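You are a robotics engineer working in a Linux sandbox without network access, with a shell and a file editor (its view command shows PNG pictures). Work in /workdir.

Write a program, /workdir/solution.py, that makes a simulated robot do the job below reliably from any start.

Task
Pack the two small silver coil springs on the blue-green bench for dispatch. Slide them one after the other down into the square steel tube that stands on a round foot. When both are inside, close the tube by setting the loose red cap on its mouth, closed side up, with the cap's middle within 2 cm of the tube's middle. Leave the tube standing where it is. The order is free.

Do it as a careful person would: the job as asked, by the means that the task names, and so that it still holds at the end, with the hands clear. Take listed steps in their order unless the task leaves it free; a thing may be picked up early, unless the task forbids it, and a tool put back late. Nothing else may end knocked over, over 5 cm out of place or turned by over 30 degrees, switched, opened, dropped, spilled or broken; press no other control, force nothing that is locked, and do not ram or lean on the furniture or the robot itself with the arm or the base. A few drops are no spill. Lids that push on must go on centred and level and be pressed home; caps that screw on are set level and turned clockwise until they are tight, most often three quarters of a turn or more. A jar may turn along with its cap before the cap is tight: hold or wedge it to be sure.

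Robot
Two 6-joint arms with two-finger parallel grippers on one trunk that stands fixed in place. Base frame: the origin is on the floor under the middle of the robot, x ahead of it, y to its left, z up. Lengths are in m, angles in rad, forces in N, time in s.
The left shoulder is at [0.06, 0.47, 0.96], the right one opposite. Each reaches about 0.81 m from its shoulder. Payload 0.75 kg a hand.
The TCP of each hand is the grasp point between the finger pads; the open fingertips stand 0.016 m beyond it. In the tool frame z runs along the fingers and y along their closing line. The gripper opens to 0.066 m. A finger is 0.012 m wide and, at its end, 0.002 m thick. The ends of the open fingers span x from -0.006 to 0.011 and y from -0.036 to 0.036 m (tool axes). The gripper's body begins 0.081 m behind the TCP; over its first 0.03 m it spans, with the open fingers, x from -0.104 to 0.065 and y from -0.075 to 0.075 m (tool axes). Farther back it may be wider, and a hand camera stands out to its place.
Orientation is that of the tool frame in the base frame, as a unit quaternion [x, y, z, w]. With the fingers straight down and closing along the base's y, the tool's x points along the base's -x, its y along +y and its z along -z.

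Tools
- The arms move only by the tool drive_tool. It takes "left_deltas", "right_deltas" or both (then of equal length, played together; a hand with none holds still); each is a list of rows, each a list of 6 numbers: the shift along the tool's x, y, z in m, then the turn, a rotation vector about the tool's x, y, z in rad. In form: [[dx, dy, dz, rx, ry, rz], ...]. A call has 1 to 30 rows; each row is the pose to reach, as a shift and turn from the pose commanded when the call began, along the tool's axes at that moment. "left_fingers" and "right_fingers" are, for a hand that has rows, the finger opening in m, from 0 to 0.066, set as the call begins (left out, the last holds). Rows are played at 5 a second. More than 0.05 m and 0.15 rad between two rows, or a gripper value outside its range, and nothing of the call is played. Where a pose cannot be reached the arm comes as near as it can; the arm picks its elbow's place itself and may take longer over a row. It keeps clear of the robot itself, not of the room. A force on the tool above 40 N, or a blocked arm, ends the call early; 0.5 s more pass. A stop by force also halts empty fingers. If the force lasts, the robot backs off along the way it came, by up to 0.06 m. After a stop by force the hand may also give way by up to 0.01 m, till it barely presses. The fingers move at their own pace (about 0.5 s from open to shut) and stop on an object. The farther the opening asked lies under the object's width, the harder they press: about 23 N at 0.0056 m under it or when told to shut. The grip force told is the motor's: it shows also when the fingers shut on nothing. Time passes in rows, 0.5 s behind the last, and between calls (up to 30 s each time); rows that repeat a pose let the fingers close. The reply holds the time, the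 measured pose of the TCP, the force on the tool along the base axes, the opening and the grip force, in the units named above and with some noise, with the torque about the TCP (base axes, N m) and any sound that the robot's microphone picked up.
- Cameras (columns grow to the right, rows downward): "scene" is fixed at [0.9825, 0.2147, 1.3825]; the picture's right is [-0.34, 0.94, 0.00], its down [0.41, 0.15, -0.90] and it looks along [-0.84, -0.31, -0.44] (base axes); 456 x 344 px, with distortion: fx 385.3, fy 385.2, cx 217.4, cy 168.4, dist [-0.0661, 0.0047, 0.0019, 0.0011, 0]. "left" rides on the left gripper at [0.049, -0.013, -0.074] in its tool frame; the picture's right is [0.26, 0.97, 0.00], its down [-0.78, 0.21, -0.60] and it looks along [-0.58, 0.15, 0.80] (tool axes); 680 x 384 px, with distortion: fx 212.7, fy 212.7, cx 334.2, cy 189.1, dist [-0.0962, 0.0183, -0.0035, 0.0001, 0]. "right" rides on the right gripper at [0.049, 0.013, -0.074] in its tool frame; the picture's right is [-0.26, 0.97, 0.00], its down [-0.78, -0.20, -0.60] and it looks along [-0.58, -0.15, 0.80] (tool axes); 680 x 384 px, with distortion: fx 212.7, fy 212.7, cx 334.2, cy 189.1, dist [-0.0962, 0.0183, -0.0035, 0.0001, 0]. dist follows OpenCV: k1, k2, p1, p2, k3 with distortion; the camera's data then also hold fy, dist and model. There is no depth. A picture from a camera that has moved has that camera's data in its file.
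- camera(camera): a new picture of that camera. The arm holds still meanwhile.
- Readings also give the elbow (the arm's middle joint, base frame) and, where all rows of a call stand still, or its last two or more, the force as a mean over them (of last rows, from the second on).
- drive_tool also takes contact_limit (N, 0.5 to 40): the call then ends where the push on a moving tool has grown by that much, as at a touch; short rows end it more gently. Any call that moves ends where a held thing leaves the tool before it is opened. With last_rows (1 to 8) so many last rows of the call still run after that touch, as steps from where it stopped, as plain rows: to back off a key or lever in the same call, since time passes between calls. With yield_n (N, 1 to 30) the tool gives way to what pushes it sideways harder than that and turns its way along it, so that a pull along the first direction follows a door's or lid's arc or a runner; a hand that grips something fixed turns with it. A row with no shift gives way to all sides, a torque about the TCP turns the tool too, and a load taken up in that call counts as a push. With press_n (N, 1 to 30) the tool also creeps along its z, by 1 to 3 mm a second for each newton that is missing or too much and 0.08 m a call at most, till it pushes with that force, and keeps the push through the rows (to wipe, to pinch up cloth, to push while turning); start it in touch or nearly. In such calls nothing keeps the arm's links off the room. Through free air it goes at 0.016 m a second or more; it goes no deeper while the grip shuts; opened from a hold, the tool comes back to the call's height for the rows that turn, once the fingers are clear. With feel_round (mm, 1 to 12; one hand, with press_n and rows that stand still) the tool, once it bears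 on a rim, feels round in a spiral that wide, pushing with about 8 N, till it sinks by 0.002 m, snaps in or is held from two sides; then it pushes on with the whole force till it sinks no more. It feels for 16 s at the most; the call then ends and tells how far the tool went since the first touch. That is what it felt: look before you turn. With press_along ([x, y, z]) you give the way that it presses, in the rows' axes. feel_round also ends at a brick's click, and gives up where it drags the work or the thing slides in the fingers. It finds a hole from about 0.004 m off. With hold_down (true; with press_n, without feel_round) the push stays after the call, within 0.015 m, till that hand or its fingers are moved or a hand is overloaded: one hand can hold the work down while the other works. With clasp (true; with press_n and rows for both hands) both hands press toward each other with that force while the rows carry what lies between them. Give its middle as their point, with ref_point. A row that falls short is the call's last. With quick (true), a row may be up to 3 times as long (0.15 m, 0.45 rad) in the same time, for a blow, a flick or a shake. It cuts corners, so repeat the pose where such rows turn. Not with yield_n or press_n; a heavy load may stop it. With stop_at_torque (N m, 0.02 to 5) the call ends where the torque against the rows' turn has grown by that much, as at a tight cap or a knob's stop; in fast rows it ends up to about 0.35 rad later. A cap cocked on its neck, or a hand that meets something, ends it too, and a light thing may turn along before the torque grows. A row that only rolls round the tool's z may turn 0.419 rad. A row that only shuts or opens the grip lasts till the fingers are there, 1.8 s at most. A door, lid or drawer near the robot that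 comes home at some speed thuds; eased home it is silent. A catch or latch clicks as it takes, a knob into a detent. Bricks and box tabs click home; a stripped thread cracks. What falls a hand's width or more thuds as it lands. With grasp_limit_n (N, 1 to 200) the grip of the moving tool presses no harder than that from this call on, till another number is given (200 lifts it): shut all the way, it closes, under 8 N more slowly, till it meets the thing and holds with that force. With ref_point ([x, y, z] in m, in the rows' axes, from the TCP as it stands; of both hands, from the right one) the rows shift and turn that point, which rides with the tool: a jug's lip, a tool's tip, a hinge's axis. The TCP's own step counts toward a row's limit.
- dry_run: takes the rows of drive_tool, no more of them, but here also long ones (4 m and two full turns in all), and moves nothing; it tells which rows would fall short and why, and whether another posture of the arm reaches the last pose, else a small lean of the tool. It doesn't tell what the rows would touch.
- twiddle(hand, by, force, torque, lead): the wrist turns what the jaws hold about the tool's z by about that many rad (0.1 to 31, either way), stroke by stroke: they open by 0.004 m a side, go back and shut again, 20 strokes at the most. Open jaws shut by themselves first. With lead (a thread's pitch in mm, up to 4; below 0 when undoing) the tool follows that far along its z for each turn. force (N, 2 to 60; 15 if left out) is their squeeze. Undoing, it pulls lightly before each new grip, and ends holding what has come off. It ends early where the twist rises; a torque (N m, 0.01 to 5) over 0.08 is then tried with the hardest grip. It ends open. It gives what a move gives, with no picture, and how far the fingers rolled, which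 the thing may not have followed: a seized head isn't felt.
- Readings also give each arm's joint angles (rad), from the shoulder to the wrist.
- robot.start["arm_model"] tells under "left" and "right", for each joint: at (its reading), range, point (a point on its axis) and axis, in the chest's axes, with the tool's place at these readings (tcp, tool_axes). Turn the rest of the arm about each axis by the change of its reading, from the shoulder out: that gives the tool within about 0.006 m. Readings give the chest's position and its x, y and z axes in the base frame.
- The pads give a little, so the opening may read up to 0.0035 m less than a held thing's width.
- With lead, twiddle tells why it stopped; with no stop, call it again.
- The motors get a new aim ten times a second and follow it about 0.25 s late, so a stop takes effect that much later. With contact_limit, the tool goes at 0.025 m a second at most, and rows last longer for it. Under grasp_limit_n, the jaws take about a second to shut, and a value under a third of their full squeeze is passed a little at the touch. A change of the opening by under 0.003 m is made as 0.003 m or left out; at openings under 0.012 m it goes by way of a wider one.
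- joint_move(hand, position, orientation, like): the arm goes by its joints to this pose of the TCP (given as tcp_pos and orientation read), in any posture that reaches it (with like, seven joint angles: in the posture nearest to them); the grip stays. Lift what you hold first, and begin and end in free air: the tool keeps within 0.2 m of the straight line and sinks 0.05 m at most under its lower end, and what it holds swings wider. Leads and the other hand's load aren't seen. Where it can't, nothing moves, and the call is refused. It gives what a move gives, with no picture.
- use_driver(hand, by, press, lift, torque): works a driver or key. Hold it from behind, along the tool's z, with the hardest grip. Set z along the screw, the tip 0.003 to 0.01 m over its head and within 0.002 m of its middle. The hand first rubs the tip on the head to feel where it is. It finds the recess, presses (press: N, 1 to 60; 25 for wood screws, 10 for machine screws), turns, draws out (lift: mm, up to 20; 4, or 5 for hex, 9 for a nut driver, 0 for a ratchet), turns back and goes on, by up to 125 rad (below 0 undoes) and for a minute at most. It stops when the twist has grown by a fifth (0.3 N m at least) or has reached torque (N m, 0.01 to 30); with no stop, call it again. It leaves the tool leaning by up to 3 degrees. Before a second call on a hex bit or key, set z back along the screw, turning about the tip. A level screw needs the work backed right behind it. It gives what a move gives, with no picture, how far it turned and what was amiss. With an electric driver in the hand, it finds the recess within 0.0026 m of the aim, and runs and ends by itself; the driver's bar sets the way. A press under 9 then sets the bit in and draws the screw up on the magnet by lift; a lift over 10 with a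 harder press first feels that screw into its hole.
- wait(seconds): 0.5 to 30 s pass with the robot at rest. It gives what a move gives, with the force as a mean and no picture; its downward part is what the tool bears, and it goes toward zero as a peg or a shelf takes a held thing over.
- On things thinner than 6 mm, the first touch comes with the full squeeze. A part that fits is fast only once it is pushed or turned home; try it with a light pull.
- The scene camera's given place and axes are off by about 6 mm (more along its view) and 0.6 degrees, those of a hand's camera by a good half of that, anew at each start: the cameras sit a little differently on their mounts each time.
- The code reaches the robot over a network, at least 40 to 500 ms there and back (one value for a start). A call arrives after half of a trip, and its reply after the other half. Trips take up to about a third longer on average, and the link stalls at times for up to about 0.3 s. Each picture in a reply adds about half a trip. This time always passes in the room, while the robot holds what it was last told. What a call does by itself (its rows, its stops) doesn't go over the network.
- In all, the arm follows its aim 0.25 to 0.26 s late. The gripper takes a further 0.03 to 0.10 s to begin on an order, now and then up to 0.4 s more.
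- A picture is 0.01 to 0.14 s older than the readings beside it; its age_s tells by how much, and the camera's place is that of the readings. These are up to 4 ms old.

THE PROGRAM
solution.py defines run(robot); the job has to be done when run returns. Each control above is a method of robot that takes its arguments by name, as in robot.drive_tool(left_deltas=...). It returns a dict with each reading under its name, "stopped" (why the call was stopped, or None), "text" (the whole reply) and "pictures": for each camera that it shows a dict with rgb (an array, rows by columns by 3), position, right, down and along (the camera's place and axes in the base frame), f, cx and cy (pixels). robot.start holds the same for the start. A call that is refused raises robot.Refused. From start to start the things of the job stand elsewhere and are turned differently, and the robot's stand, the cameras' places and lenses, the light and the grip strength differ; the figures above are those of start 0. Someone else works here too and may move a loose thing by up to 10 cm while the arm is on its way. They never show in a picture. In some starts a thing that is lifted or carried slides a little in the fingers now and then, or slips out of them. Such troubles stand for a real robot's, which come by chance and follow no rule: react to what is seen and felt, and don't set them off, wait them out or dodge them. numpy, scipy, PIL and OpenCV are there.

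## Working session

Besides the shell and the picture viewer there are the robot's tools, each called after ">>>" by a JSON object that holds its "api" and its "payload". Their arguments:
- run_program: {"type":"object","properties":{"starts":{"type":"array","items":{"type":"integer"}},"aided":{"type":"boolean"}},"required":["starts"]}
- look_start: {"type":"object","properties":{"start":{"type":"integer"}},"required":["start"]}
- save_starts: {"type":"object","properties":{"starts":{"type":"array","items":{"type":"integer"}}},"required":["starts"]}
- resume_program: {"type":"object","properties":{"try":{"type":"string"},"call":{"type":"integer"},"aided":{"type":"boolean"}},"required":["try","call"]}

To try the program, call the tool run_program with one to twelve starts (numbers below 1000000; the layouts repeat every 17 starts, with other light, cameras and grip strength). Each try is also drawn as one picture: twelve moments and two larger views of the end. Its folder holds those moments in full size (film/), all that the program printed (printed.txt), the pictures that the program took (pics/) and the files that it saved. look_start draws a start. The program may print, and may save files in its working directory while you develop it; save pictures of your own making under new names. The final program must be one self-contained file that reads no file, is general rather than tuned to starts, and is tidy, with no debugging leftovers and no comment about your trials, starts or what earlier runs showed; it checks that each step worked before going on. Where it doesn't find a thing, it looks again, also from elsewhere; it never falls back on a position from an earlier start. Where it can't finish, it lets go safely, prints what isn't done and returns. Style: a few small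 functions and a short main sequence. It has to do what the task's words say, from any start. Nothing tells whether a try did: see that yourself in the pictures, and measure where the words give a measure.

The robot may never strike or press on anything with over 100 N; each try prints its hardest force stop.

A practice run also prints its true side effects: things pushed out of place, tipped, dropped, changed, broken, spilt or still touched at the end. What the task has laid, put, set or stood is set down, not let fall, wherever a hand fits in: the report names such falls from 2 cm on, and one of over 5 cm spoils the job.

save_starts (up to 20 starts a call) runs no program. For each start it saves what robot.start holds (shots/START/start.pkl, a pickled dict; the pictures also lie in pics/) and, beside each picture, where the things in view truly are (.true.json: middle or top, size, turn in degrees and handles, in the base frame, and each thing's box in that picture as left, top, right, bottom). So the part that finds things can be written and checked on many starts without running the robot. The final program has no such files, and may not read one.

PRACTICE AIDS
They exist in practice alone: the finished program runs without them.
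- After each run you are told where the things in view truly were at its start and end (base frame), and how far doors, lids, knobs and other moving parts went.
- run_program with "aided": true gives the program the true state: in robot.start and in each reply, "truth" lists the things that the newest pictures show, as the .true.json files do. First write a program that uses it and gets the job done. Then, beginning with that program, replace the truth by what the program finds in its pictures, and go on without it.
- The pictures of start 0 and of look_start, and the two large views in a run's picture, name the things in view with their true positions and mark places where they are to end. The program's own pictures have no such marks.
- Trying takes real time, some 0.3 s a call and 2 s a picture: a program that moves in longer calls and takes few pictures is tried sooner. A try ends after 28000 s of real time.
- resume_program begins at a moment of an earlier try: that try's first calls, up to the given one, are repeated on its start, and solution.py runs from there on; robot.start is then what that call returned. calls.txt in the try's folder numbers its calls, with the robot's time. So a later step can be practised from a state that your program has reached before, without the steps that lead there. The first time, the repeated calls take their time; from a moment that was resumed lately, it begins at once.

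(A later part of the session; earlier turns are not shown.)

View /tmp/a.png

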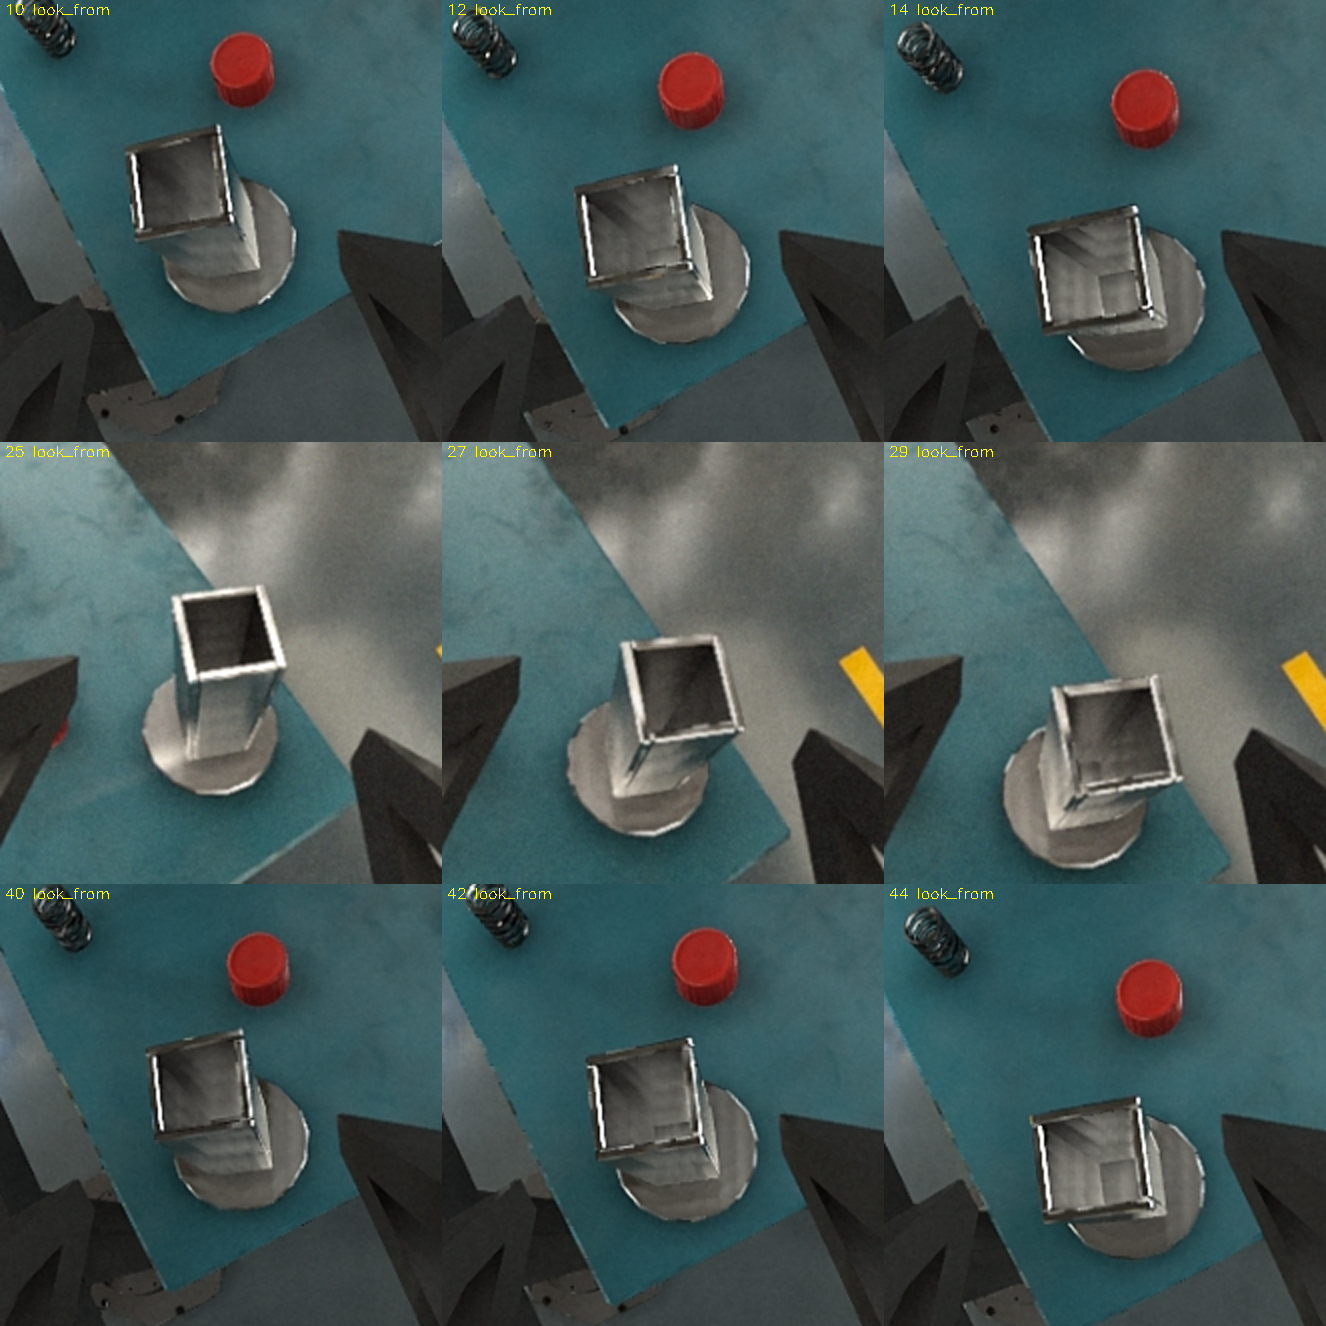

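```bash
cd /workdir; ls; ls runs; wc -l dev/main.py; sed -n 1,330p dev/main.py
```

```text
dev
pics
runs
shots
solution.py
start0
002_start0
003_start13
003_start3
003_start7
004_start0
004_start10
004_start13
004_start14
004_start3
004_start6
005_start5
006_start5
006_start9
007_start0
007_start3
008_start0
008_start1
008_start2
008_start3
008_start4
008_start5
008_start6
008_start7
009_start0
009_start1
009_start2
009_start4
009_start5
009_start7
010_start111
010_start112
010_start113
010_start114
010_start115
010_start116
010_start117
010_start118
010_start3
010_start4
010_start6
010_start8
011_start113
011_start114
011_start4
011_start8
012_start200
012_start201
012_start202
012_start203
012_start204
012_start205
012_start206
012_start207
012_start209
012_start210
012_start211
012_start213
013_start201
013_start203
013_start204
013_start206
013_start210
013_start211
014_start200
014_start202
014_start205
014_start207
014_start209
015_start300
015_start301
015_start302
015_start303
015_start304
015_start305
015_start306
015_start307
015_start308
015_start309
015_start310
015_start311
872 dev/main.py
"""Slide two coil springs into the square tube and close it with the red cap.

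The hands work tilted with their cameras on top, looking straight down past the fingertips.
Things are measured by fitting their outlines in those pictures, relative to the hand.
"""
from collections import namedtuple
from contextlib import suppress
from itertools import product
from types import SimpleNamespace

import cv2
import numpy as np
from scipy import ndimage
from scipy.spatial.transform import Rotation as Rot

UP = np.array([0.0, 0.0, 1.0])
BENCH, MOUTH, CLUTTER_TOP, CARRY, TRAVEL = 0.85, 0.97, 0.955, 1.04, 1.08  # heights
OPEN = 0.066
Kind = namedtuple("Kind", "name radius height grip_depth squeeze tolerance lean_doubt")
SPRING = Kind("spring", 0.0139, 0.040, 0.004, 20, 0.0007, 0.08)
CAP = Kind("cap", 0.0193, 0.022, -0.001, 12, 0.0015, 0.01)
BORE = 0.0106  # a spring's inner radius
YAWS = np.arange(6) * np.pi / 12  # how the square tube may be turned
Thing = namedtuple("Thing", "kind centre axis")

CELL = 0.002
GRID = np.stack(np.meshgrid(np.arange(0.15, 0.85, CELL), np.arange(-0.35, 0.40, CELL), indexing="ij"), -1)
LOOKOUTS = {"left": [(0.25, 0.14, 1.15), (0.30, 0.0, 1.14), (0.42, 0.12, 1.12)],
            "right": [(0.25, -0.14, 1.15), (0.32, 0.02, 1.13), (0.45, -0.06, 1.11)]}

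UPPER_ARM, FOREARM, HAND, KINK = 0.3059, 0.30, 0.1997, np.arctan2(0.06, 0.3)
EASY_STRETCH, FULL_STRETCH = 0.56, 0.592  # shoulder to wrist; a straighter arm feels false forces
SLACK = np.array([0.0035, 0.018, 0.008, 0.004, 0.005, 0.004])  # dead band of each joint's friction
SAG = np.array([0.0, -0.022, -0.006, 0.002, -0.002, 0.002])
PLUMB_PITCH = 0.63  # the hand's pitch at which its camera looks straight down

# The hand's shape in tool axes: spheres (x, y, z, radius) around it, a finger's outline and its open tip's.
HAND_SPHERES = np.array(
    [(0.002, y, 0.010, 0.007) for y in (-0.036, 0.036)] + [(0.004, y, -0.02, 0.014) for y in (-0.042, 0.042)]
    + [(x, y, -0.06, 0.018) for x in (-0.012, 0.015) for y in (-0.05, 0.05)]
    + [(x, y, -0.097, 0.02) for x in (-0.012, 0.012) for y in (-0.06, -0.03, 0, 0.03, 0.06)]
    + [(-0.094, y, -0.111, 0.02) for y in (-0.008, 0.008)]
    + [(0.05, 0, -0.085, 0.026), (-0.055, 0, -0.12, 0.025), (0, 0, -0.14, 0.04), (0, 0, -0.2, 0.045)])
FINGER = np.array([(0.010, -0.001, 0.017), (-0.003, -0.001, 0.017), (-0.012, -0.001, -0.06),
                   (0.0, 0.08, -0.07), (0.02, 0.06, -0.05), (0.018, 0.01, -0.012)])
FINGERTIP = np.array([(0.0158, 0.0417, -0.012), (0.0083, 0.035, 0.016), (0.0083, 0.033, 0.016),
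                      (-0.0016, 0.033, 0.016), (-0.0048, 0.033, -0.012)])


class Trouble(Exception):
    """A step did not go as planned."""


# ---------------------------------------------------------------- geometry

def unit(v):
    return v / np.linalg.norm(v, axis=-1, keepdims=True)


def level(v):
    return v * [1, 1, 0]


def at_height(p, z):
    return np.array([p[0], p[1], z])


def toward(angle):
    return np.array([np.cos(angle), np.sin(angle), 0.0])


def ahead(rot):
    return unit(level(rot.apply(UP)))


def top(thing):
    return thing.centre + thing.kind.height / 2 * thing.axis


def bottom(thing):
    return thing.centre - thing.kind.height / 2 * thing.axis


def lies(thing):
    return abs(thing.axis[2]) < 0.7


def uprighting(axis):
    """The smallest turn that makes the axis vertical."""
    return Rot.from_rotvec(np.cross(axis, UP) / np.sinc(np.arccos(min(axis[2], 1.0)) / np.pi))


def line(start, end, step, turn_step):
    """Evenly spaced poses from one pose to another."""
    way, turn = end[0] - start[0], (end[1] * start[1].inv()).as_rotvec()
    n = int(max(np.linalg.norm(way) / step, np.linalg.norm(turn) / turn_step)) + 1
    return [(start[0] + way * k / n, Rot.from_rotvec(turn * k / n) * start[1]) for k in range(1, n + 1)]


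def ring(centres, axis, radius, corners=24, phase=0.0):
    a = unit(np.cross(axis, [0.0, 1.0, 0.0123]))
    t = (np.arange(corners) * 2 * np.pi / corners + np.reshape(phase, (-1, 1)))[..., None]
    return centres[:, None] + radius * (np.cos(t) * a[..., None, :] + np.sin(t) * np.cross(axis, a)[..., None, :])


def camera_axes(picture):
    return Rot.from_matrix(np.transpose([picture[key] for key in ("right", "down", "along")]))


# ---------------------------------------------------------------- motion

class Arm:
    """One arm. Its pose is the reading, corrected by wrist offsets and a shift that pictures tell."""

    def __init__(self, robot, side):
        self.robot, self.side, self.sign = robot, side, 1 if side == "left" else -1
        self.shoulder = np.array([0.06, 0.47 * self.sign, 0.96])
        self.offset, self.shift, self.sag = np.zeros(6), np.zeros(3), SAG.copy()
        self.parked, self.held, self.held_view = False, None, None  # held: a Thing in tool axes
        self.read(robot.start)
        self.aim = self.pos, self.rot
        picture, to_tool = robot.start["pictures"][side], self.rot.inv()
        self.mount, self.lens = to_tool.apply(picture["position"] - self.pos), to_tool * camera_axes(picture)
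        self.mount_error, self.backdrop = np.zeros(3), 0

    def read(self, reply):
        pos, rot = np.array(reply[self.side + "_tcp_pos"]), Rot.from_quat(reply[self.side + "_orientation"])
        self.q, self.gap = self.joints(pos + self.shift, rot) + self.offset, reply[self.side + "_finger_gap"]
        self.pos, self.rot = self.pose(self.q)
        if reply["stopped"]:
            self.aim = pos, rot
            raise Trouble(f"the {self.side} arm {reply['stopped']}")

    def correct(self, turn=Rot.identity(), shift=0.0):
        """Take the hand to be truly turned and shifted by this much."""
        pos, rot = self.pos + shift, turn * self.rot
        q = self.joints(self.pos + rot.apply(HAND * UP) - self.rot.apply(HAND * UP), rot)
        self.offset, self.shift = self.offset + q - self.q, self.shift + pos - self.pose(q)[0]
        self.q, self.pos, self.rot = q, pos, rot

    def pose(self, q):
        upper, fore = Rot.from_euler("ZY", [[q[0], q[1] + KINK], [q[0], q[1] + q[2]]])
        rot = fore * Rot.from_euler("ZYZ", q[3:])
        links = upper.apply(UPPER_ARM * UP) + fore.apply(FOREARM * UP) + rot.apply(HAND * UP)
        return self.shoulder + self.shift + links, rot

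    def command(self, q):
        """The pose that the robot reads at these joint angles."""
        pos, rot = self.pose(q - self.offset)
        return pos - self.shift, rot

    def wrist(self, pos, rot):
        return pos - rot.apply(HAND * UP) - self.shoulder - self.shift

    def joints(self, pos, rot):
        w = self.wrist(pos, rot)
        d = min(np.linalg.norm(w), UPPER_ARM + FOREARM - 1e-4)
        heading, lean = np.arctan2(w[1], w[0]), np.arctan2(np.hypot(w[0], w[1]), w[2])
        a = np.arccos((UPPER_ARM**2 + d * d - FOREARM**2) / (2 * UPPER_ARM * d))
        b = np.arccos((FOREARM**2 + d * d - UPPER_ARM**2) / (2 * FOREARM * d))
        hand = Rot.from_euler("ZY", [heading, lean + b]).inv() * rot
        return np.r_[heading, lean - a - KINK, a + b + KINK, hand.as_euler("ZYZ")]

    def facing(self, pos, swing, pitch):
        """Fingers pitched forward from straight down and swung out of the arm's plane, camera on top."""
        d = pos - self.shoulder
        return Rot.from_euler("ZYZ", [np.arctan2(d[1], d[0]) + swing, np.pi - pitch, np.pi])

    def roll_side(self):
        """The side to which the hand can swing without rolling over."""
        return 1 if self.q[5] >= 0 else -1

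    def stretch(self, pos, rot):
        return np.linalg.norm(self.wrist(pos, rot))

    def strain(self, pos, rot):
        return max(self.stretch(pos, rot) - EASY_STRETCH, 0)

    def reaches(self, pos, rot):
        if not 0.25 < self.stretch(pos, rot) < FULL_STRETCH:
            return False
        q = self.joints(pos, rot) - self.offset
        return abs(q[3]) < 1.3 and 0.25 < q[4] < 2.1 and abs(q[5]) < 2.9

    def within_reach(self, pos, rot, stretch=EASY_STRETCH + 0.01):
        """The place, drawn back toward the shoulder as far as needed."""
        w = self.wrist(pos, rot)
        return pos - unit(level(w)) * max(np.hypot(w[0], w[1]) - np.sqrt(stretch**2 - w[2]**2), 0)

    def in_hand(self, thing):
        to_tool = self.rot.inv()
        return Thing(thing.kind, to_tool.apply(thing.centre - self.pos), to_tool.apply(thing.axis))

    def in_room(self, held):
        return Thing(held.kind, self.pos + self.rot.apply(held.centre), self.rot.apply(held.axis))

    def holds(self):
        return self.held is not None and abs(self.gap - 2 * self.held.kind.radius + 0.001) < 0.006

    def swing_to(self, pos, rot):
        """Go by the joints, through free air; if the robot finds no way, by a straight one."""
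        pos, self.parked = self.within_reach(pos, rot), False
        q = self.joints(pos, rot)
        aim, like = self.command(q), np.insert((q - self.offset) * [-self.sign, 1, 1, -self.sign, 1, -self.sign], 2, 0)
        try:
            reply = self.robot.joint_move(hand=self.side, position=aim[0].tolist(),
                                          orientation=aim[1].as_quat().tolist(), like=like.tolist())
        except self.robot.Refused:
            way = zip(np.linspace(self.pos, pos, 25), (self.pose(step)[1] for step in np.linspace(self.q, q, 25)))
            self.follow([self.joints(self.within_reach(*pose), pose[1]) for pose in way])
        else:
            self.aim = aim
            self.read(reply)

    def play(self, poses, **options):
        """Command these poses, cut into rows and calls of the allowed length."""
        rows = []
        for start, end in zip([self.aim] + poses, poses):
            rows += line(start, end, 0.045, 0.13)
        for first in range(0, len(rows), 30):
            part, to_tool = rows[first:first + 30], self.aim[1].inv()
            options[self.side + "_deltas"] = [
                np.r_[to_tool.apply(pos - self.aim[0]), (to_tool * rot).as_rotvec()].tolist() for pos, rot in part]
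            reply, self.aim = self.robot.drive_tool(**options), part[-1]
            self.read(reply)

    def follow(self, path, learn=True):
        """Follow joint angles, aiming past each joint's friction, and relax at the end."""
        q, way, aims = self.q, np.zeros(6), []
        for step in path:
            way, q = np.where(np.abs(step - q) > SLACK / 8, np.sign(step - q), way), step
            aims.append(q + self.sag + way * SLACK)
        self.play([self.command(a) for a in aims + [aims[-1], q + self.sag]])
        if learn:
            self.sag += 0.5 * np.clip(q - self.q, -SLACK, SLACK) * (way != 0)

    def move(self, pos, rot=None, step=0.025):
        """Go in a straight line, slowly where the arm is stretched."""
        start, end = (self.pos, self.rot), (pos, self.rot if rot is None else rot)
        step = min(step, 0.01) if self.strain(*start) or self.strain(*end) else step
        self.follow([self.joints(*pose) for pose in line(start, end, step, 0.08)])

    def nudge(self, way, point=np.zeros(3)):
        """Shift a point in the hand a little, by the shoulder and two wrist joints; the others stay stuck."""
        joints, change = [1, 3, 4], np.zeros(6)
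        poses = map(self.pose, [self.q, *(self.q + 1e-4 * np.eye(6)[joints])])
        here, *beside = (pos + rot.apply(point) for pos, rot in poses)
        change[joints] = np.linalg.solve((beside - here).T / 1e-4, way)
        change[1] *= abs(change[1]) > 0.005
        self.follow([self.q + change])

    def lift(self, height):
        """Go up or down softly by the shoulder alone, which is a plumb way near its own height."""
        turn = -np.eye(6)[1] * height / np.linalg.norm(level(self.pos - self.shoulder))
        self.follow([self.q + turn * k / 5 for k in range(1, 6)], learn=False)

    def grip(self, gap, squeeze=20):
        self.play([self.aim] * 2, grasp_limit_n=squeeze, **{self.side + "_fingers": gap})

    def rise(self, height):
        """Go up to this height, on after a stop that friction may have caused."""
        for _ in range(3):
            with suppress(Trouble):
                if self.pos[2] < height - 0.04:
                    self.lift(0.03)
                if self.pos[2] < height - 0.01:
                    self.move(self.within_reach(at_height(self.pos, height), self.rot))
                return
        raise Trouble(f"the {self.side} hand cannot rise")

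    def park(self):
        if not self.parked:
            self.rise(TRAVEL)
            pos = np.array([0.26, 0.34 * self.sign, 1.17])
            self.swing_to(pos, self.facing(pos, 0.4 * self.roll_side(), PLUMB_PITCH))
        self.parked = True

    def look(self):
        view = View(self, self.robot.camera(camera=self.side)["pictures"][self.side])
        if self.gap > OPEN - 0.001:
            self.backdrop = np.maximum(self.backdrop, view.teal)
        return view


# ---------------------------------------------------------------- vision

class View:
    """A hand camera's picture as colour layers."""

    def __init__(self, arm, picture):
        self.arm, self.picture = arm, picture
        rot = camera_axes(picture) * arm.lens.inv()
        self.read_joints = arm.joints(picture["position"] - rot.apply(arm.mount) + arm.shift, rot)
        r, g, b = cv2.split(cv2.GaussianBlur(picture["rgb"].astype(np.float32), (0, 0), 0.6))
        teal = np.clip(np.minimum(g, b) - r, 0, None)
        self.teal = teal / max(np.percentile(teal, 98), 20)
        self.red = np.clip(r - g - 2 * np.abs(b - g), 0, None) / 100
        self.light, self.shine = (r + g + b) / 765, r + g + b

    def without_hand(self):
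        """Blank out the fingers and what they hold, in all layers but the shine."""
        arm = self.arm
        hidden = [self.pixels(arm.pos + arm.rot.apply((FINGER + [0, arm.gap / 2, 0]) * [1, s, 1])) for s in (-1, 1)]
        if arm.held:
            thing = arm.in_room(arm.held)
            hidden.append(silhouette(self, top(thing)[None], bottom(thing)[None], thing.kind.radius + 0.0015)[0])
        for polygon, layer in product(hidden, (self.teal, self.red, self.light)):
            cv2.fillConvexPoly(layer, cv2.convexHull(polygon.round().astype(np.int32)), np.nan)
        return self

    def camera(self):
        arm = self.arm
        pos, rot = arm.pose(self.read_joints + arm.offset)
        return pos + rot.apply(arm.mount + arm.mount_error), rot * arm.lens

    def pixels(self, points):
        (eye, axes), picture = self.camera(), self.picture
        seen = (points - eye) @ axes.as_matrix()
        x, y = (np.clip(seen[..., i] / np.maximum(seen[..., 2], 1e-3), -3, 3) for i in (0, 1))
        k1, k2, p1, p2, k3 = picture["dist"]
        r = x * x + y * y
        gain = 1 + r * (k1 + r * (k2 + r * k3))
        return np.stack([(x * gain + 2 * p1 * x * y + p2 * (r + 2 * x * x)) * picture["f"] + picture["cx"],
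                         (y * gain + p1 * (r + 2 * y * y) + 2 * p2 * x * y) * picture["fy"] + picture["cy"]], -1)

    def from_above(self, layer, height):
        """The layer as a map over GRID, for things at this height."""
        return sample(layer, self.pixels(np.dstack([GRID, np.full(GRID.shape[:2], height)])))
```

```bash
cd /workdir; sed -n 330,900p dev/main.py
```

```text
def sample(layer, pixels):
    flat = pixels.astype(np.float32).reshape(len(pixels), -1, 2)
    return cv2.remap(layer, flat, None, cv2.INTER_LINEAR, borderValue=np.nan).reshape(pixels.shape[:-1])


def silhouette(view, near, far, radius):
    """The outlines of cylinders between these ends."""
    axis, t = unit(near - far), np.arange(32) * np.pi / 16
    pixels = view.pixels(np.concatenate([ring(near, axis, radius), ring(far, axis, radius)], 1))
    return np.take_along_axis(pixels, (pixels @ [np.cos(t), np.sin(t)]).argmax(1)[..., None], 1)


def see_through(view, near, far):
    """The outlines of what shows through springs between these ends, and how wide they are, from 0 to 1."""
    axis, eye = unit(near - far), view.camera()[0]
    gain = (((eye - far) * axis).sum(1) / ((eye - near) * axis).sum(1))[:, None].clip(0.5, 2)
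    middle = eye + (near - eye) * gain
    spokes = ring(far, axis, BORE) - middle[:, None]
    spokes *= np.minimum(1, BORE * gain / np.linalg.norm(spokes, axis=2))[..., None]
    width = (1 + gain[:, 0] - np.linalg.norm(middle - far, axis=1) / BORE) / 1.2
    return view.pixels(middle[:, None] + spokes), width.clip(0, 1)


def contrast(layer, polygons, reach, cuts=2, scale=0.5):
    """How much higher the layer is just outside each polygon than just inside it, from -1 to 1."""
    side = np.roll(polygons, -1, 1) - polygons
    length = np.linalg.norm(side, axis=2) + 1e-9
    out = side[..., ::-1] * [1, -1] / length[..., None]
    out *= reach * np.sign((out * (polygons - polygons.mean(1, keepdims=True))).sum((1, 2)))[:, None, None]
    edge = polygons[:, :, None] + side[:, :, None] * ((np.arange(cuts) + 0.5) / cuts)[:, None]
    step = np.nan_to_num(sample(layer, edge + out[:, :, None]) - sample(layer, edge - out[:, :, None]))
    return (np.tanh(step / scale).mean(2) * length).sum(1) / length.sum(1)


def search(score, guesses, spread):
    """The best parameters near the guesses and their score, by ever narrower sampling."""
    rng, found = np.random.default_rng(0), []
    for i, mean in enumerate(guesses):
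        cov = np.diag(np.square(spread))
        for reach in np.maximum(np.geomspace(6 if i % 2 else 3, 0.4, 18), 1.0):
            x = np.vstack([mean, rng.multivariate_normal(mean, cov, 250)])
            best = x[np.argsort(-score(x, reach))[:25]]
            cov, mean = 0.35 * cov + 0.65 * (best - mean).T @ (best - mean) / len(best), best.mean(0)
        found.append((mean, score(mean[None], 1.5)[0]))
    return max(found, key=lambda f: f[1])


def outline_score(view, thing, reach):
    if thing.kind is CAP:
        return -contrast(view.red, silhouette(view, top(thing), bottom(thing), CAP.radius), reach, scale=0.7)
    near, far = top(thing) - 0.002 * thing.axis, bottom(thing) + 0.002 * thing.axis
    bore, width = see_through(view, near, far)
    return (contrast(view.teal, silhouette(view, near, far, SPRING.radius), reach, 3)
            - 0.7 * width * (contrast(view.teal, bore, reach, 1) + 0.3))


def fit_outline(view, guess, doubt, lean_doubt):
    """How well the thing's outline can be made to fit near the guess, and the thing so placed."""
    spread = np.array([doubt, doubt, min(doubt, 0.007), lean_doubt, lean_doubt])
    across = ring(np.zeros((1, 3)), guess.axis, 1, 4)[0, :2]

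    def placed(x):
        return Thing(guess.kind, guess.centre + x[..., :3], unit(guess.axis + x[..., 3:] @ across))

    def score(x, reach):
        return outline_score(view, placed(x), reach) - 0.007 * np.square(x / spread)[:, 2:].sum(1)
    x, fit = search(score, [np.zeros(5)] * 4, spread)
    return fit, placed(x)


def measure(view, guess, doubt, lean_doubt=0.03, other_guesses=()):
    """The thing as this view shows it, within about `doubt` of the guess or else of one of the others."""
    fits = [fit_outline(view, guess, doubt, lean_doubt)]
    if fits[0][0] < 0.6:
        fits += [fit_outline(view, other, doubt, 0.08) for other in other_guesses]
    fit, thing = max(fits, key=lambda f: f[0])
    if fit < (0.5 if guess.kind is CAP else 0.26 if lies(guess) else 0.36):
        raise Trouble(f"the {guess.kind.name} is not where it was expected")
    return thing


def rim_score(view, mouth, axis, yaw, reach):
    """How well a light, colourless square rim round a dark hole shows at these places."""
    inner, outer = (view.pixels(ring(mouth - 0.002 * axis, axis, half * 2**0.5, 4, yaw)) for half in (0.016, 0.020))
    return (contrast(view.light, inner, reach, 10, 0.4)
            + 0.5 * (contrast(view.teal, outer, reach, 10) - contrast(view.light, outer, reach, 10, 0.4)))


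def measure_tube(view, mouth, doubt, lean_doubt, least):
    """The middle of the tube's mouth and the tube's axis."""
    spread = np.array([doubt, doubt, min(doubt, 0.007), 0.3, lean_doubt, lean_doubt])

    def axes(x):
        return unit(np.c_[x[:, 4:], np.ones(len(x))])

    def score(x, reach):
        foot = view.pixels(ring(x[:, :3] - 0.119 * axes(x), axes(x), 0.0445))
        return (rim_score(view, x[:, :3], axes(x), x[:, 3], reach) + 0.5 * contrast(view.teal, foot, reach)
                - 0.003 * np.square((x - np.r_[mouth, 0, 0, 0]) / spread)[:, [2, 4, 5]].sum(1))
    x, fit = search(score, [np.r_[mouth, yaw, 0, 0] for yaw in YAWS], spread)
    if fit < least:
        raise Trouble("the tube's open mouth is not where it was expected")
    return x[:3], axes(x[None])[0]


def triangulate_mouth(views, mouth):
    """The mouth as views along the hand's way show it, and the turn by which the hand's heading is read wrong."""
    ways = [level(views[-1].camera()[0] - view.camera()[0]) for view in views]
    spread = np.array([0.003, 0.003, 0.003, 0.3, 0.014, 0.06])  # mouth, its yaw, errors of the way's length and heading

    def score(x, reach):
        rims = [rim_score(view, x[:, :3] + x[:, 4:] @ [way, np.cross(way, UP)], UP, x[:, 3], reach)
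                for view, way in zip(views, ways)]
        return np.mean(rims, 0) - np.square(x / spread)[:, 4:] @ [0.005, 0.03]
    x, fit = search(score, [np.r_[mouth, yaw, 0, 0] for yaw in YAWS], spread)
    if fit < 0.65:
        raise Trouble("the looks at the tube disagree")
    return x[:3], Rot.from_rotvec(x[5] * UP)


def measure_fingertips(arm, view):
    """Correct the camera's place on the hand from where it sees the open fingertips."""
    def score(x, reach):
        tips = [(FINGERTIP * [1, s, 1] + arm.mount_error - x[:, None]) @ arm.rot.as_matrix().T for s in (-1, 1)]
        return (sum(contrast(arm.backdrop, view.pixels(arm.pos + tip), reach, 8) for tip in tips)
                - 0.004 * np.square(x / 0.004).sum(1))
    error = search(score, [np.zeros(3)] * 4, [0.004] * 3)[0]
    arm.correct(shift=arm.rot.apply(arm.mount_error - error))
    arm.mount_error = error


def mouth_is_clear(view, mouth):
    """Nothing shines in the mouth."""
    inside = [sample(view.light, view.pixels(ring(mouth[None], UP, r, 48))) for r in np.arange(2, 14) / 1000]
    return np.percentile(inside, 93) < 0.78 * np.median(view.light[view.teal > 0.6])


def tube_is_full(view, mouth):
    """A coil shows at the depth where the upper of two springs ends."""
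    centres = mouth + np.array(list(product(np.arange(-3, 4), np.arange(-3, 4), [-28]))) / 1000
    inner, coil, outer = (sample(np.log(view.light + 0.04), view.pixels(ring(centres, UP, r, 36)))
                          for r in (0.009, 0.0122, 0.0154))
    return np.clip(coil - np.maximum(inner, outer), -0.05, 0.4).mean(1).max() > 0.08


def check_coil(arm, view, trouble):
    """Raise the trouble unless the held spring's upper coil looks as it did when it was measured."""
    spring = arm.in_room(arm.held)
    coil = ring((top(spring) - 0.003 * spring.axis)[None], spring.axis, np.arange(10, 14)[:, None, None] / 1000, 72)
    if np.corrcoef([sample(v.shine, view.pixels(coil)).ravel() for v in (arm.held_view, view)])[0, 1] < 0.5:
        raise Trouble(trouble)


def spots(views, layer, height, inner, outer, scale):
    """A map of how much each place looks like a round spot that is lower in the layer than its surround."""
    maps = []
    for view in views:
        flat = cv2.GaussianBlur(view.from_above(layer(view), height), (5, 5), 1.2)
        steps = [np.subtract(*(np.roll(flat, np.round(r / CELL * toward(t)[:2]).astype(int), (0, 1))
                               for r in (outer, inner))) for t in np.arange(16) * np.pi / 8]
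        maps.append(ndimage.maximum_filter(np.tanh(np.nan_to_num(steps) / scale).mean(0), 7))
    return cv2.GaussianBlur(np.sort(maps, 0)[-2:].mean(0), (0, 0), 2)


def peaks(scores, least):
    cells = np.argwhere((scores == ndimage.maximum_filter(scores, 21)) & (scores > least))
    return [GRID[i, j] for i, j in sorted(cells, key=lambda c: -scores[tuple(c)])]


def distance_to(point):
    return np.linalg.norm(GRID - point[:2], axis=2)


def depth_in(mask):
    return ndimage.distance_transform_edt(mask) * CELL


def find_tube(views, last_seen):
    """The middle of the tube's mouth: a dark spot over a round foot that fits the tube's outlines."""
    foot = spots(views, lambda v: v.teal, BENCH + 0.008, 0.037, 0.053, 0.4)
    mouth = spots(views, lambda v: np.sqrt(v.light), MOUTH, 0.009, 0.020, 0.2)
    places = peaks(ndimage.maximum_filter(foot, 9) + mouth, 0.45)[:5]
    for place, view in product(places if last_seen is None else [last_seen] + places, views):
        with suppress(Trouble):
            return measure_tube(view, at_height(place, MOUTH), 0.012, 0.05, least=0.85)[0]
    raise Trouble("the tube was not found")


def map_bench(views, mouth):
    """Maps of how far each place is from the end of the bare bench and from tall clutter."""
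    second, best = np.sort([np.nan_to_num(v.from_above(v.teal, BENCH)) for v in views], 0)[-2:]
    wide = np.uint8(depth_in(best > 0.5) > 0.02)
    bench = depth_in(cv2.fillConvexPoly(wide, cv2.convexHull(cv2.findNonZero(wide)), 1) == 0) < 0.02
    bare = bench & ((best > 0.65) | (second > 0.4))
    covered = bench & ~bare & (distance_to(mouth) > 0.05)
    return depth_in(bare), depth_in(depth_in(covered) < 0.026) - 0.030


def find_things(views, scene):
    """Note the cap and the springs on the bench, the nearer spring last."""
    red = spots(views, lambda v: -v.red, BENCH + 0.015, 0.008, 0.034, 0.5) * (scene.clutter > 0)
    scene.caps = [Thing(CAP, at_height(p, BENCH + CAP.height / 2), UP) for p in peaks(red, 0.6)[:1]]
    small = spots(views, lambda v: v.teal + np.minimum(2 * v.red, 0.8), BENCH + 0.02, 0.008, 0.029, 0.4)
    small *= (scene.clutter > 0.005) & (distance_to(scene.mouth) > 0.05)
    places = [p for p in peaks(small, 0.66) if all(np.linalg.norm(p - cap.centre[:2]) > 0.038 for cap in scene.caps)]
    places = sorted(places[:1 if scene.packed else 2], key=lambda p: -p[0])
    scene.springs = [Thing(SPRING, at_height(p, BENCH + SPRING.height / 2), UP) for p in places]
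    scene.none_left = not places


# ---------------------------------------------------------------- looking around

def hand_to_see(arm, rot, offset, target, height):
    """Where the hand, at this height, sees the target in line with a point at this offset from itself."""
    eye = rot.apply(arm.mount + arm.mount_error)
    ray = offset - eye
    return at_height(target - eye + ray * (height + eye[2] - target[2]) / ray[2], height)


def sight_tube(arm, scene, rot):
    """Measure the mouth from three stands on the way to it, and by it how the hand is truly tilted and turned."""
    edge = rot.apply(top(arm.held)) + arm.held.kind.radius * ahead(rot) if arm.held else np.zeros(3)
    hang = -rot.apply(bottom(arm.held))[2] if arm.held else 0.035

    def look_from(mouth, before, height):
        pos = hand_to_see(arm, rot, edge, mouth - before * ahead(rot), mouth[2] + hang + height)
        arm.move(arm.within_reach(pos, rot, FULL_STRETCH), rot, 0.015)
        return arm.look().without_hand()
    far = look_from(scene.mouth, 0.06, 0.025)
    try:
        mouth, axis = measure_tube(far, scene.mouth, 0.010, 0.03, least=0.75)
    except Trouble:
        scene.mouth = at_height(find_tube([far], None), MOUTH)
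        raise
    mouth = arm.pos + uprighting(axis).apply(mouth - arm.pos)
    arm.correct(uprighting(axis))
    views = [far, look_from(mouth, 0.032, 0.018), look_from(mouth, 0.012, 0.015)]
    mouth, turn = triangulate_mouth(views, mouth)
    arm.correct(turn)
    return arm.pos + turn.apply(mouth - arm.pos), views[-1]


def survey(arms, scene, attempt):
    """Look over the bench with both hands, in another order and from other places at each attempt."""
    views, aside = [], 0.04 * min(attempt, 1) * toward(2.4 * attempt)
    for arm in arms[::-1] if attempt % 2 else arms:
        first = not views
        for i, pos in enumerate(LOOKOUTS[arm.side] + aside):
            rot = arm.facing(pos, 0.4, PLUMB_PITCH)
            (arm.move if i else arm.swing_to)(arm.within_reach(pos, rot), rot)
            views.append(arm.look().without_hand())
        if first:
            scene.mouth = find_tube(views, scene.mouth)
        rots = [arm.facing(scene.mouth, 0.4, pitch) for pitch in (PLUMB_PITCH, 0.75, 0.87)]
        mouth, view = sight_tube(arm, scene, min(rots, key=lambda rot: arm.strain(scene.mouth + 0.03 * UP, rot)))
        if first:
            scene.mouth, scene.full = at_height(mouth, MOUTH), tube_is_full(view, mouth)
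        arm.correct(shift=scene.mouth - mouth)
        rot = arm.facing(scene.mouth, 0.4, PLUMB_PITCH)
        arm.move(arm.within_reach(scene.mouth + 0.12 * UP, rot), rot)
        views.append(arm.look().without_hand())
        arm.park()
    scene.bare, scene.clutter = map_bench(views, scene.mouth)
    find_things(views, scene)


# ---------------------------------------------------------------- planning

def clearance(scene, pos, rot):
    """The gap between each part of the open hand and what stands around it."""
    centres = pos + rot.apply(HAND_SPHERES[:, :3])
    posts = [(scene.mouth, 0.028), (at_height(scene.mouth, BENCH + 0.01), 0.045)]
    posts += [(top(thing), thing.kind.radius) for thing in scene.springs + scene.caps]
    sides = [np.linalg.norm(level(centres - head), axis=1) - radius for head, radius in posts]
    cells = (centres[:, :2] - GRID[0, 0]).T / CELL
    sides.append(ndimage.map_coordinates(scene.clutter, cells, order=1, mode="nearest"))
    above = centres[:, 2] - np.array([head[2] for head, _ in posts] + [CLUTTER_TOP])[:, None]
    gaps = np.hypot(np.maximum(sides, 0), np.maximum(above, 0)).min(0)
    return np.minimum(gaps, np.where(HAND_SPHERES[:, 2] < 0, centres[:, 2] - BENCH, 1)) - HAND_SPHERES[:, 3]


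def comfort(arm, scene, pos, rot):
    """How well the open hand comes down to this pose: with much room and little strain. Minus infinity if not."""
    if not arm.reaches(pos, rot):
        return -np.inf
    way = [pos, pos + 0.03 * UP] + [arm.within_reach(pos + h * UP, rot) for h in (0.07, 0.1, 0.13)]
    gaps = np.min([clearance(scene, p, rot) for p in way], 0).clip(max=0.03)
    if gaps.min() < -0.003:
        return -np.inf
    return gaps.min() + 0.3 * gaps.mean() - 10 * max(0.002 - gaps.min(), 0) - 0.8 * arm.strain(pos, rot)


def best_of(plans, task):
    worth, *plan = max(plans, key=lambda p: p[0], default=[-np.inf])
    if worth == -np.inf:
        raise Trouble(f"there is no room to {task}")
    return plan


def as_gripped(thing, rot):
    """The thing upright, or lying along the fingers with its top toward the hand."""
    return thing._replace(axis=-ahead(rot) if lies(thing) else UP)


def grasp_point(thing, rot):
    thing = as_gripped(thing, rot)
    return top(thing) - thing.kind.grip_depth * thing.axis - 0.003 * ahead(rot) + 0.006 * lies(thing) * UP


def ways_to_tube(arm, scene, pitch, side):
    """Strain and orientation of each way to reach over the mouth at this pitch."""
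    over = scene.mouth + 0.045 * UP
    rots = [arm.facing(scene.mouth, side * swing, pitch) for swing in (0.4, 0.3, 0.22)]
    return [(-arm.strain(over, rot), rot) for rot in rots if 0.25 < pitch < 1.0 and arm.reaches(over, rot)]


def plan_grasp(arms, scene, thing):
    """The arm and the orientation that take the thing most easily, if possible in a grip that reaches the tube."""
    plans, swings = [], np.radians([s * a for s in (-1, 1) for a in (15, 22, 30, 40, 50, 60, 70, 80, 90)])
    for arm, pitch, swing in product(arms, np.radians(np.arange(20, 56, 3)), swings):
        rot = arm.facing(thing.centre, swing, pitch)
        if lies(thing):
            askew = np.arccos(abs(ahead(rot) @ thing.axis))
            extra = -0.1 * askew - 0.1 * abs(pitch - 0.77) if askew < 0.4 else -np.inf
        else:
            ease = max((e for e, _ in ways_to_tube(arm, scene, pitch, np.sign(swing))), default=-0.05)
            extra = 0.8 * ease - 0.03 * abs(pitch - PLUMB_PITCH) - 0.003 * abs(swing)
        plans.append((comfort(arm, scene, grasp_point(thing, rot), rot) + extra, arm, rot))
    return best_of(plans, f"take the {thing.kind.name}")


def plan_carry(arm, scene):
    """The orientation that has the held thing upright over the mouth."""
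    pitch = np.arctan2(arm.held.axis[0], -arm.held.axis[2])
    rot, = best_of(ways_to_tube(arm, scene, pitch, arm.roll_side()), "reach the tube in this grip")
    return uprighting(rot.apply(arm.held.axis)) * rot


def plan_setting_down(arm, scene):
    """The pose that puts the held thing on a free spot of the bench, if possible upright and handy for both arms."""
    room = np.min([scene.bare, scene.clutter - 0.02, distance_to(scene.mouth) - 0.07]
                  + [distance_to(thing.centre) - 0.03 for thing in scene.springs + scene.caps], 0)
    handy = 0.5 * room.clip(max=0.06) - 0.15 * np.hypot(GRID[..., 0] - 0.06, np.abs(GRID[..., 1]) + 0.47)
    cells = sorted(12 * np.argwhere(room[::12, ::12] > 0.03), key=lambda c: -handy[tuple(c)])[:30]
    held, upright, plans = arm.held, uprighting(arm.rot.apply(arm.held.axis)) * arm.rot, []
    for yaw, tilt in product(np.arange(18) * np.pi / 9, (0, -0.15, 0.15, -0.35, 0.35, -1.57, 1.57)):
        rot = Rot.from_rotvec(yaw * UP) * upright * Rot.from_rotvec([0, tilt, 0])
        for i, j in cells:
            pos = at_height(GRID[i, j], BENCH + 0.003 + held.kind.radius * abs(np.sin(tilt))) - rot.apply(bottom(held))
            plans.append((comfort(arm, scene, pos, rot) + handy[i, j] - 0.15 * abs(tilt), pos, rot))
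    return best_of(plans, f"set down the {held.kind.name}")


# ---------------------------------------------------------------- handling

def inspect(arms, scene, thing):
    """See from above how the thing stands or lies; gives the arm over it, its orientation and the thing."""
    arm, rot = plan_grasp(arms, scene, thing)
    arms[arm is arms[0]].park()
    arm.rise(TRAVEL)
    arm.swing_to(at_height(thing.centre, TRAVEL), rot)
    arm.move(arm.within_reach(at_height(thing.centre, CARRY - 0.02), rot), rot)
    view = arm.look()
    measure_fingertips(arm, view)
    lying = [Thing(SPRING, at_height(thing.centre, BENCH + SPRING.radius), toward(t)) for t in np.arange(6) * np.pi / 6]
    found = measure(view, thing, 0.012, other_guesses=lying if thing.kind is SPRING else [])
    if np.linalg.norm(level(found.centre - thing.centre)) > 0.03:
        raise Trouble(f"the {thing.kind.name} has been moved")
    return inspect(arms, scene, found) if lies(found) and not lies(thing) else (arm, rot, found)


def pick(arms, scene, thing):
    """Take the thing by its upper end; gives the arm that holds it."""
    arm, rot, thing = inspect(arms, scene, thing)
    arm.move(arm.within_reach(grasp_point(thing, rot) + 0.07 * UP, rot), rot)
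    thing = measure(arm.look(), thing, 0.005)
    for height in (0.03, 0.0):
        arm.move(grasp_point(thing, rot) + height * UP, rot, 0.012)
        thing = measure(arm.look(), thing, 0.003)
    for _ in range(3):
        if np.linalg.norm(grasp_point(thing, rot) - arm.pos) > 0.002:
            arm.nudge(grasp_point(thing, rot) - arm.pos)
    arm.held = arm.in_hand(as_gripped(thing, arm.rot))
    arm.grip(0.0, thing.kind.squeeze)
    if not arm.holds():
        arm.grip(OPEN)
        raise Trouble(f"the {thing.kind.name} is not between the fingers")
    return arm


def measure_held(arm, scene):
    """Measure how the thing sits in the fingers, against bare bench near the tube."""
    rot, held = plan_carry(arm, scene), arm.held
    hand = hand_to_see(arm, rot, rot.apply(top(held)), BENCH * UP, CARRY)
    wrist = arm.wrist(hand, rot)
    too_far = np.hypot(distance_to(-wrist), wrist[2]) > EASY_STRETCH + 0.015
    worth = np.minimum(scene.bare, 0.06) - 0.15 * distance_to(scene.mouth) - too_far
    arm.rise(CARRY)
    arm.move(hand + at_height(GRID[np.unravel_index(worth.argmax(), worth.shape)], 0), rot)
    turns = [Rot.from_rotvec([0, t, 0]) for t in (-0.7, -0.35, 0.35, 0.7, 1.05) if held.kind is SPRING]
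    pivoted = [arm.in_room(Thing(SPRING, turn.apply(held.centre), turn.apply(held.axis))) for turn in turns]
    arm.held_view = arm.look()
    arm.held = arm.in_hand(measure(arm.held_view, arm.in_room(held), 0.004, held.kind.lean_doubt, pivoted))


def height_over(arm, mouth):
    return bottom(arm.in_room(arm.held))[2] - mouth[2]


def hover_over_mouth(arm, scene, aside):
    """Bring the held thing's lower end just above the mouth; gives the mouth."""
    out = unit(level(scene.mouth - arm.shoulder))  # sinking by the shoulder turns the thing and takes it outward
    mouth, view = sight_tube(arm, scene, Rot.from_rotvec(0.02 * np.cross(out, UP)) * plan_carry(arm, scene))
    if arm.held.kind is SPRING:
        check_coil(arm, view, "the spring has slid in the fingers")
    goal = mouth + aside + 0.0105 * UP - 0.0004 * out
    arm.move(arm.pos + goal - bottom(arm.in_room(arm.held)), step=0.012)
    for _ in range(12):
        miss = goal - bottom(arm.in_room(arm.held))
        if np.linalg.norm(level(miss)) < arm.held.kind.tolerance and abs(miss[2]) < 0.004:
            break
        arm.nudge(miss, bottom(arm.held))
    return mouth


def release(arm):
    """Open a little, see that the fingers have come free, and draw them off upward."""
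    kind = arm.held.kind
    for _ in range(3):
        arm.grip(2 * kind.radius + 0.011)
        if arm.gap > 2 * kind.radius + 0.007:
            arm.held = None
            arm.lift(0.04)
            arm.grip(OPEN)
            return
        arm.grip(0.0, kind.squeeze)
        arm.lift(0.006)
    raise Trouble("the fingers do not open")


def slide_in(arm, scene, aside):
    """Let the held spring into the mouth as far as the fingertips allow, and let it slide down."""
    measure_held(arm, scene)
    held, mouth = arm.held, hover_over_mouth(arm, scene, aside)
    check_coil(arm, arm.look(), "the spring has slid in the fingers")
    depth = min(0.012, arm.rot.apply([-0.004, 0, 0.016] - bottom(held))[2] - 0.007)
    for shortfall in (0.0075, 0.004):
        if height_over(arm, mouth) + depth > 0.003:
            arm.lift(-height_over(arm, mouth) - depth)
            if height_over(arm, mouth) + depth > shortfall:
                raise Trouble("the spring has met the rim")
            check_coil(arm, arm.look(), "the spring has turned in the fingers")
    pose = arm.pos, arm.rot
    release(arm)
    view = arm.look()
    mouth = measure_tube(view, mouth, 0.003, 0.04, least=0)[0]
    if not mouth_is_clear(view, mouth):
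        arm.move(*pose, step=0.01)
        arm.held = held
        arm.grip(0.0, SPRING.squeeze)
        raise Trouble("the spring has not gone down the tube")
    scene.packed, scene.full = scene.packed + 1, tube_is_full(view, mouth)


def seat_cap(arm, scene, aside):
    """Set the held cap on the mouth and see that it has stayed there."""
    measure_held(arm, scene)
    mouth = hover_over_mouth(arm, scene, aside)
    arm.lift(-height_over(arm, mouth) - 0.004)
    if height_over(arm, mouth) > 0.010:
        raise Trouble("the cap does not come down to the mouth")
    release(arm)
    cap = measure(arm.look(), Thing(CAP, mouth + CAP.height / 2 * UP, UP), 0.004)
    if np.linalg.norm(bottom(cap) - mouth) > 0.015:
        raise Trouble("the cap is not on the middle of the mouth")
    scene.closed = True


def deliver(arm, scene, step):
    """Try the step with the held thing, from slightly different places, while the grip lasts and suits."""
    for attempt in range(6):
        rot = plan_carry(arm, scene)
        aside = 0.0012 * min(attempt, 1) * Rot.from_rotvec(2.4 * (attempt - 1) * UP).apply(-ahead(rot))
        try:
            return step(arm, scene, aside)
        except Trouble as trouble:
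            if attempt == 5 or not arm.holds():
                raise
            print("Trying again:", trouble)


def free_hands(arms, scene):
    """Stand what a hand still holds on the bench, then open both hands and draw them back."""
    for arm in sorted(arms, key=lambda arm: arm.held is None):
        if arm.holds():
            arm.rise(TRAVEL)
            pos, rot = plan_setting_down(arm, scene)
            arm.swing_to(at_height(pos, TRAVEL), rot)
            arm.move(arm.within_reach(pos + 0.07 * UP, rot), rot)
            for height in (0.03, 0.0):
                arm.move(pos + height * UP, rot, 0.01)
            release(arm)
        arm.held = None
        if arm.gap < OPEN - 0.002:
            arm.lift(0.02)
            arm.grip(OPEN)
        arm.park()


# ---------------------------------------------------------------- the job

def springs_are_in(scene):
    """Two of three signs agree: two were let in, the tube looks full, none was left on the bench."""
    return sum([scene.packed >= 2, scene.full, scene.none_left]) >= 2


def pack(arms, scene):
    while not springs_are_in(scene):
        if not scene.springs:
            raise Trouble("a spring was not found")
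        deliver(pick(arms, scene, scene.springs.pop()), scene, slide_in)
    if not scene.caps:
        raise Trouble("the cap was not found")
    deliver(pick(arms, scene, scene.caps.pop()), scene, seat_cap)


def run(robot):
    arms = [Arm(robot, "right"), Arm(robot, "left")]
    scene = SimpleNamespace(mouth=None, packed=0, full=False, none_left=False, closed=False)
    for attempt in range(8):
        try:
            free_hands(arms, scene)
            survey(arms, scene, attempt)
            pack(arms, scene)
            break
        except (Trouble, robot.Refused) as trouble:
            print("Looking again:", trouble)
    for _ in range(2):
        with suppress(Trouble, robot.Refused):
            free_hands(arms, scene)
    if not scene.closed:
        print("Not done: the cap is not on the tube, and", scene.packed, "of 2 springs were seen to go in.")
```

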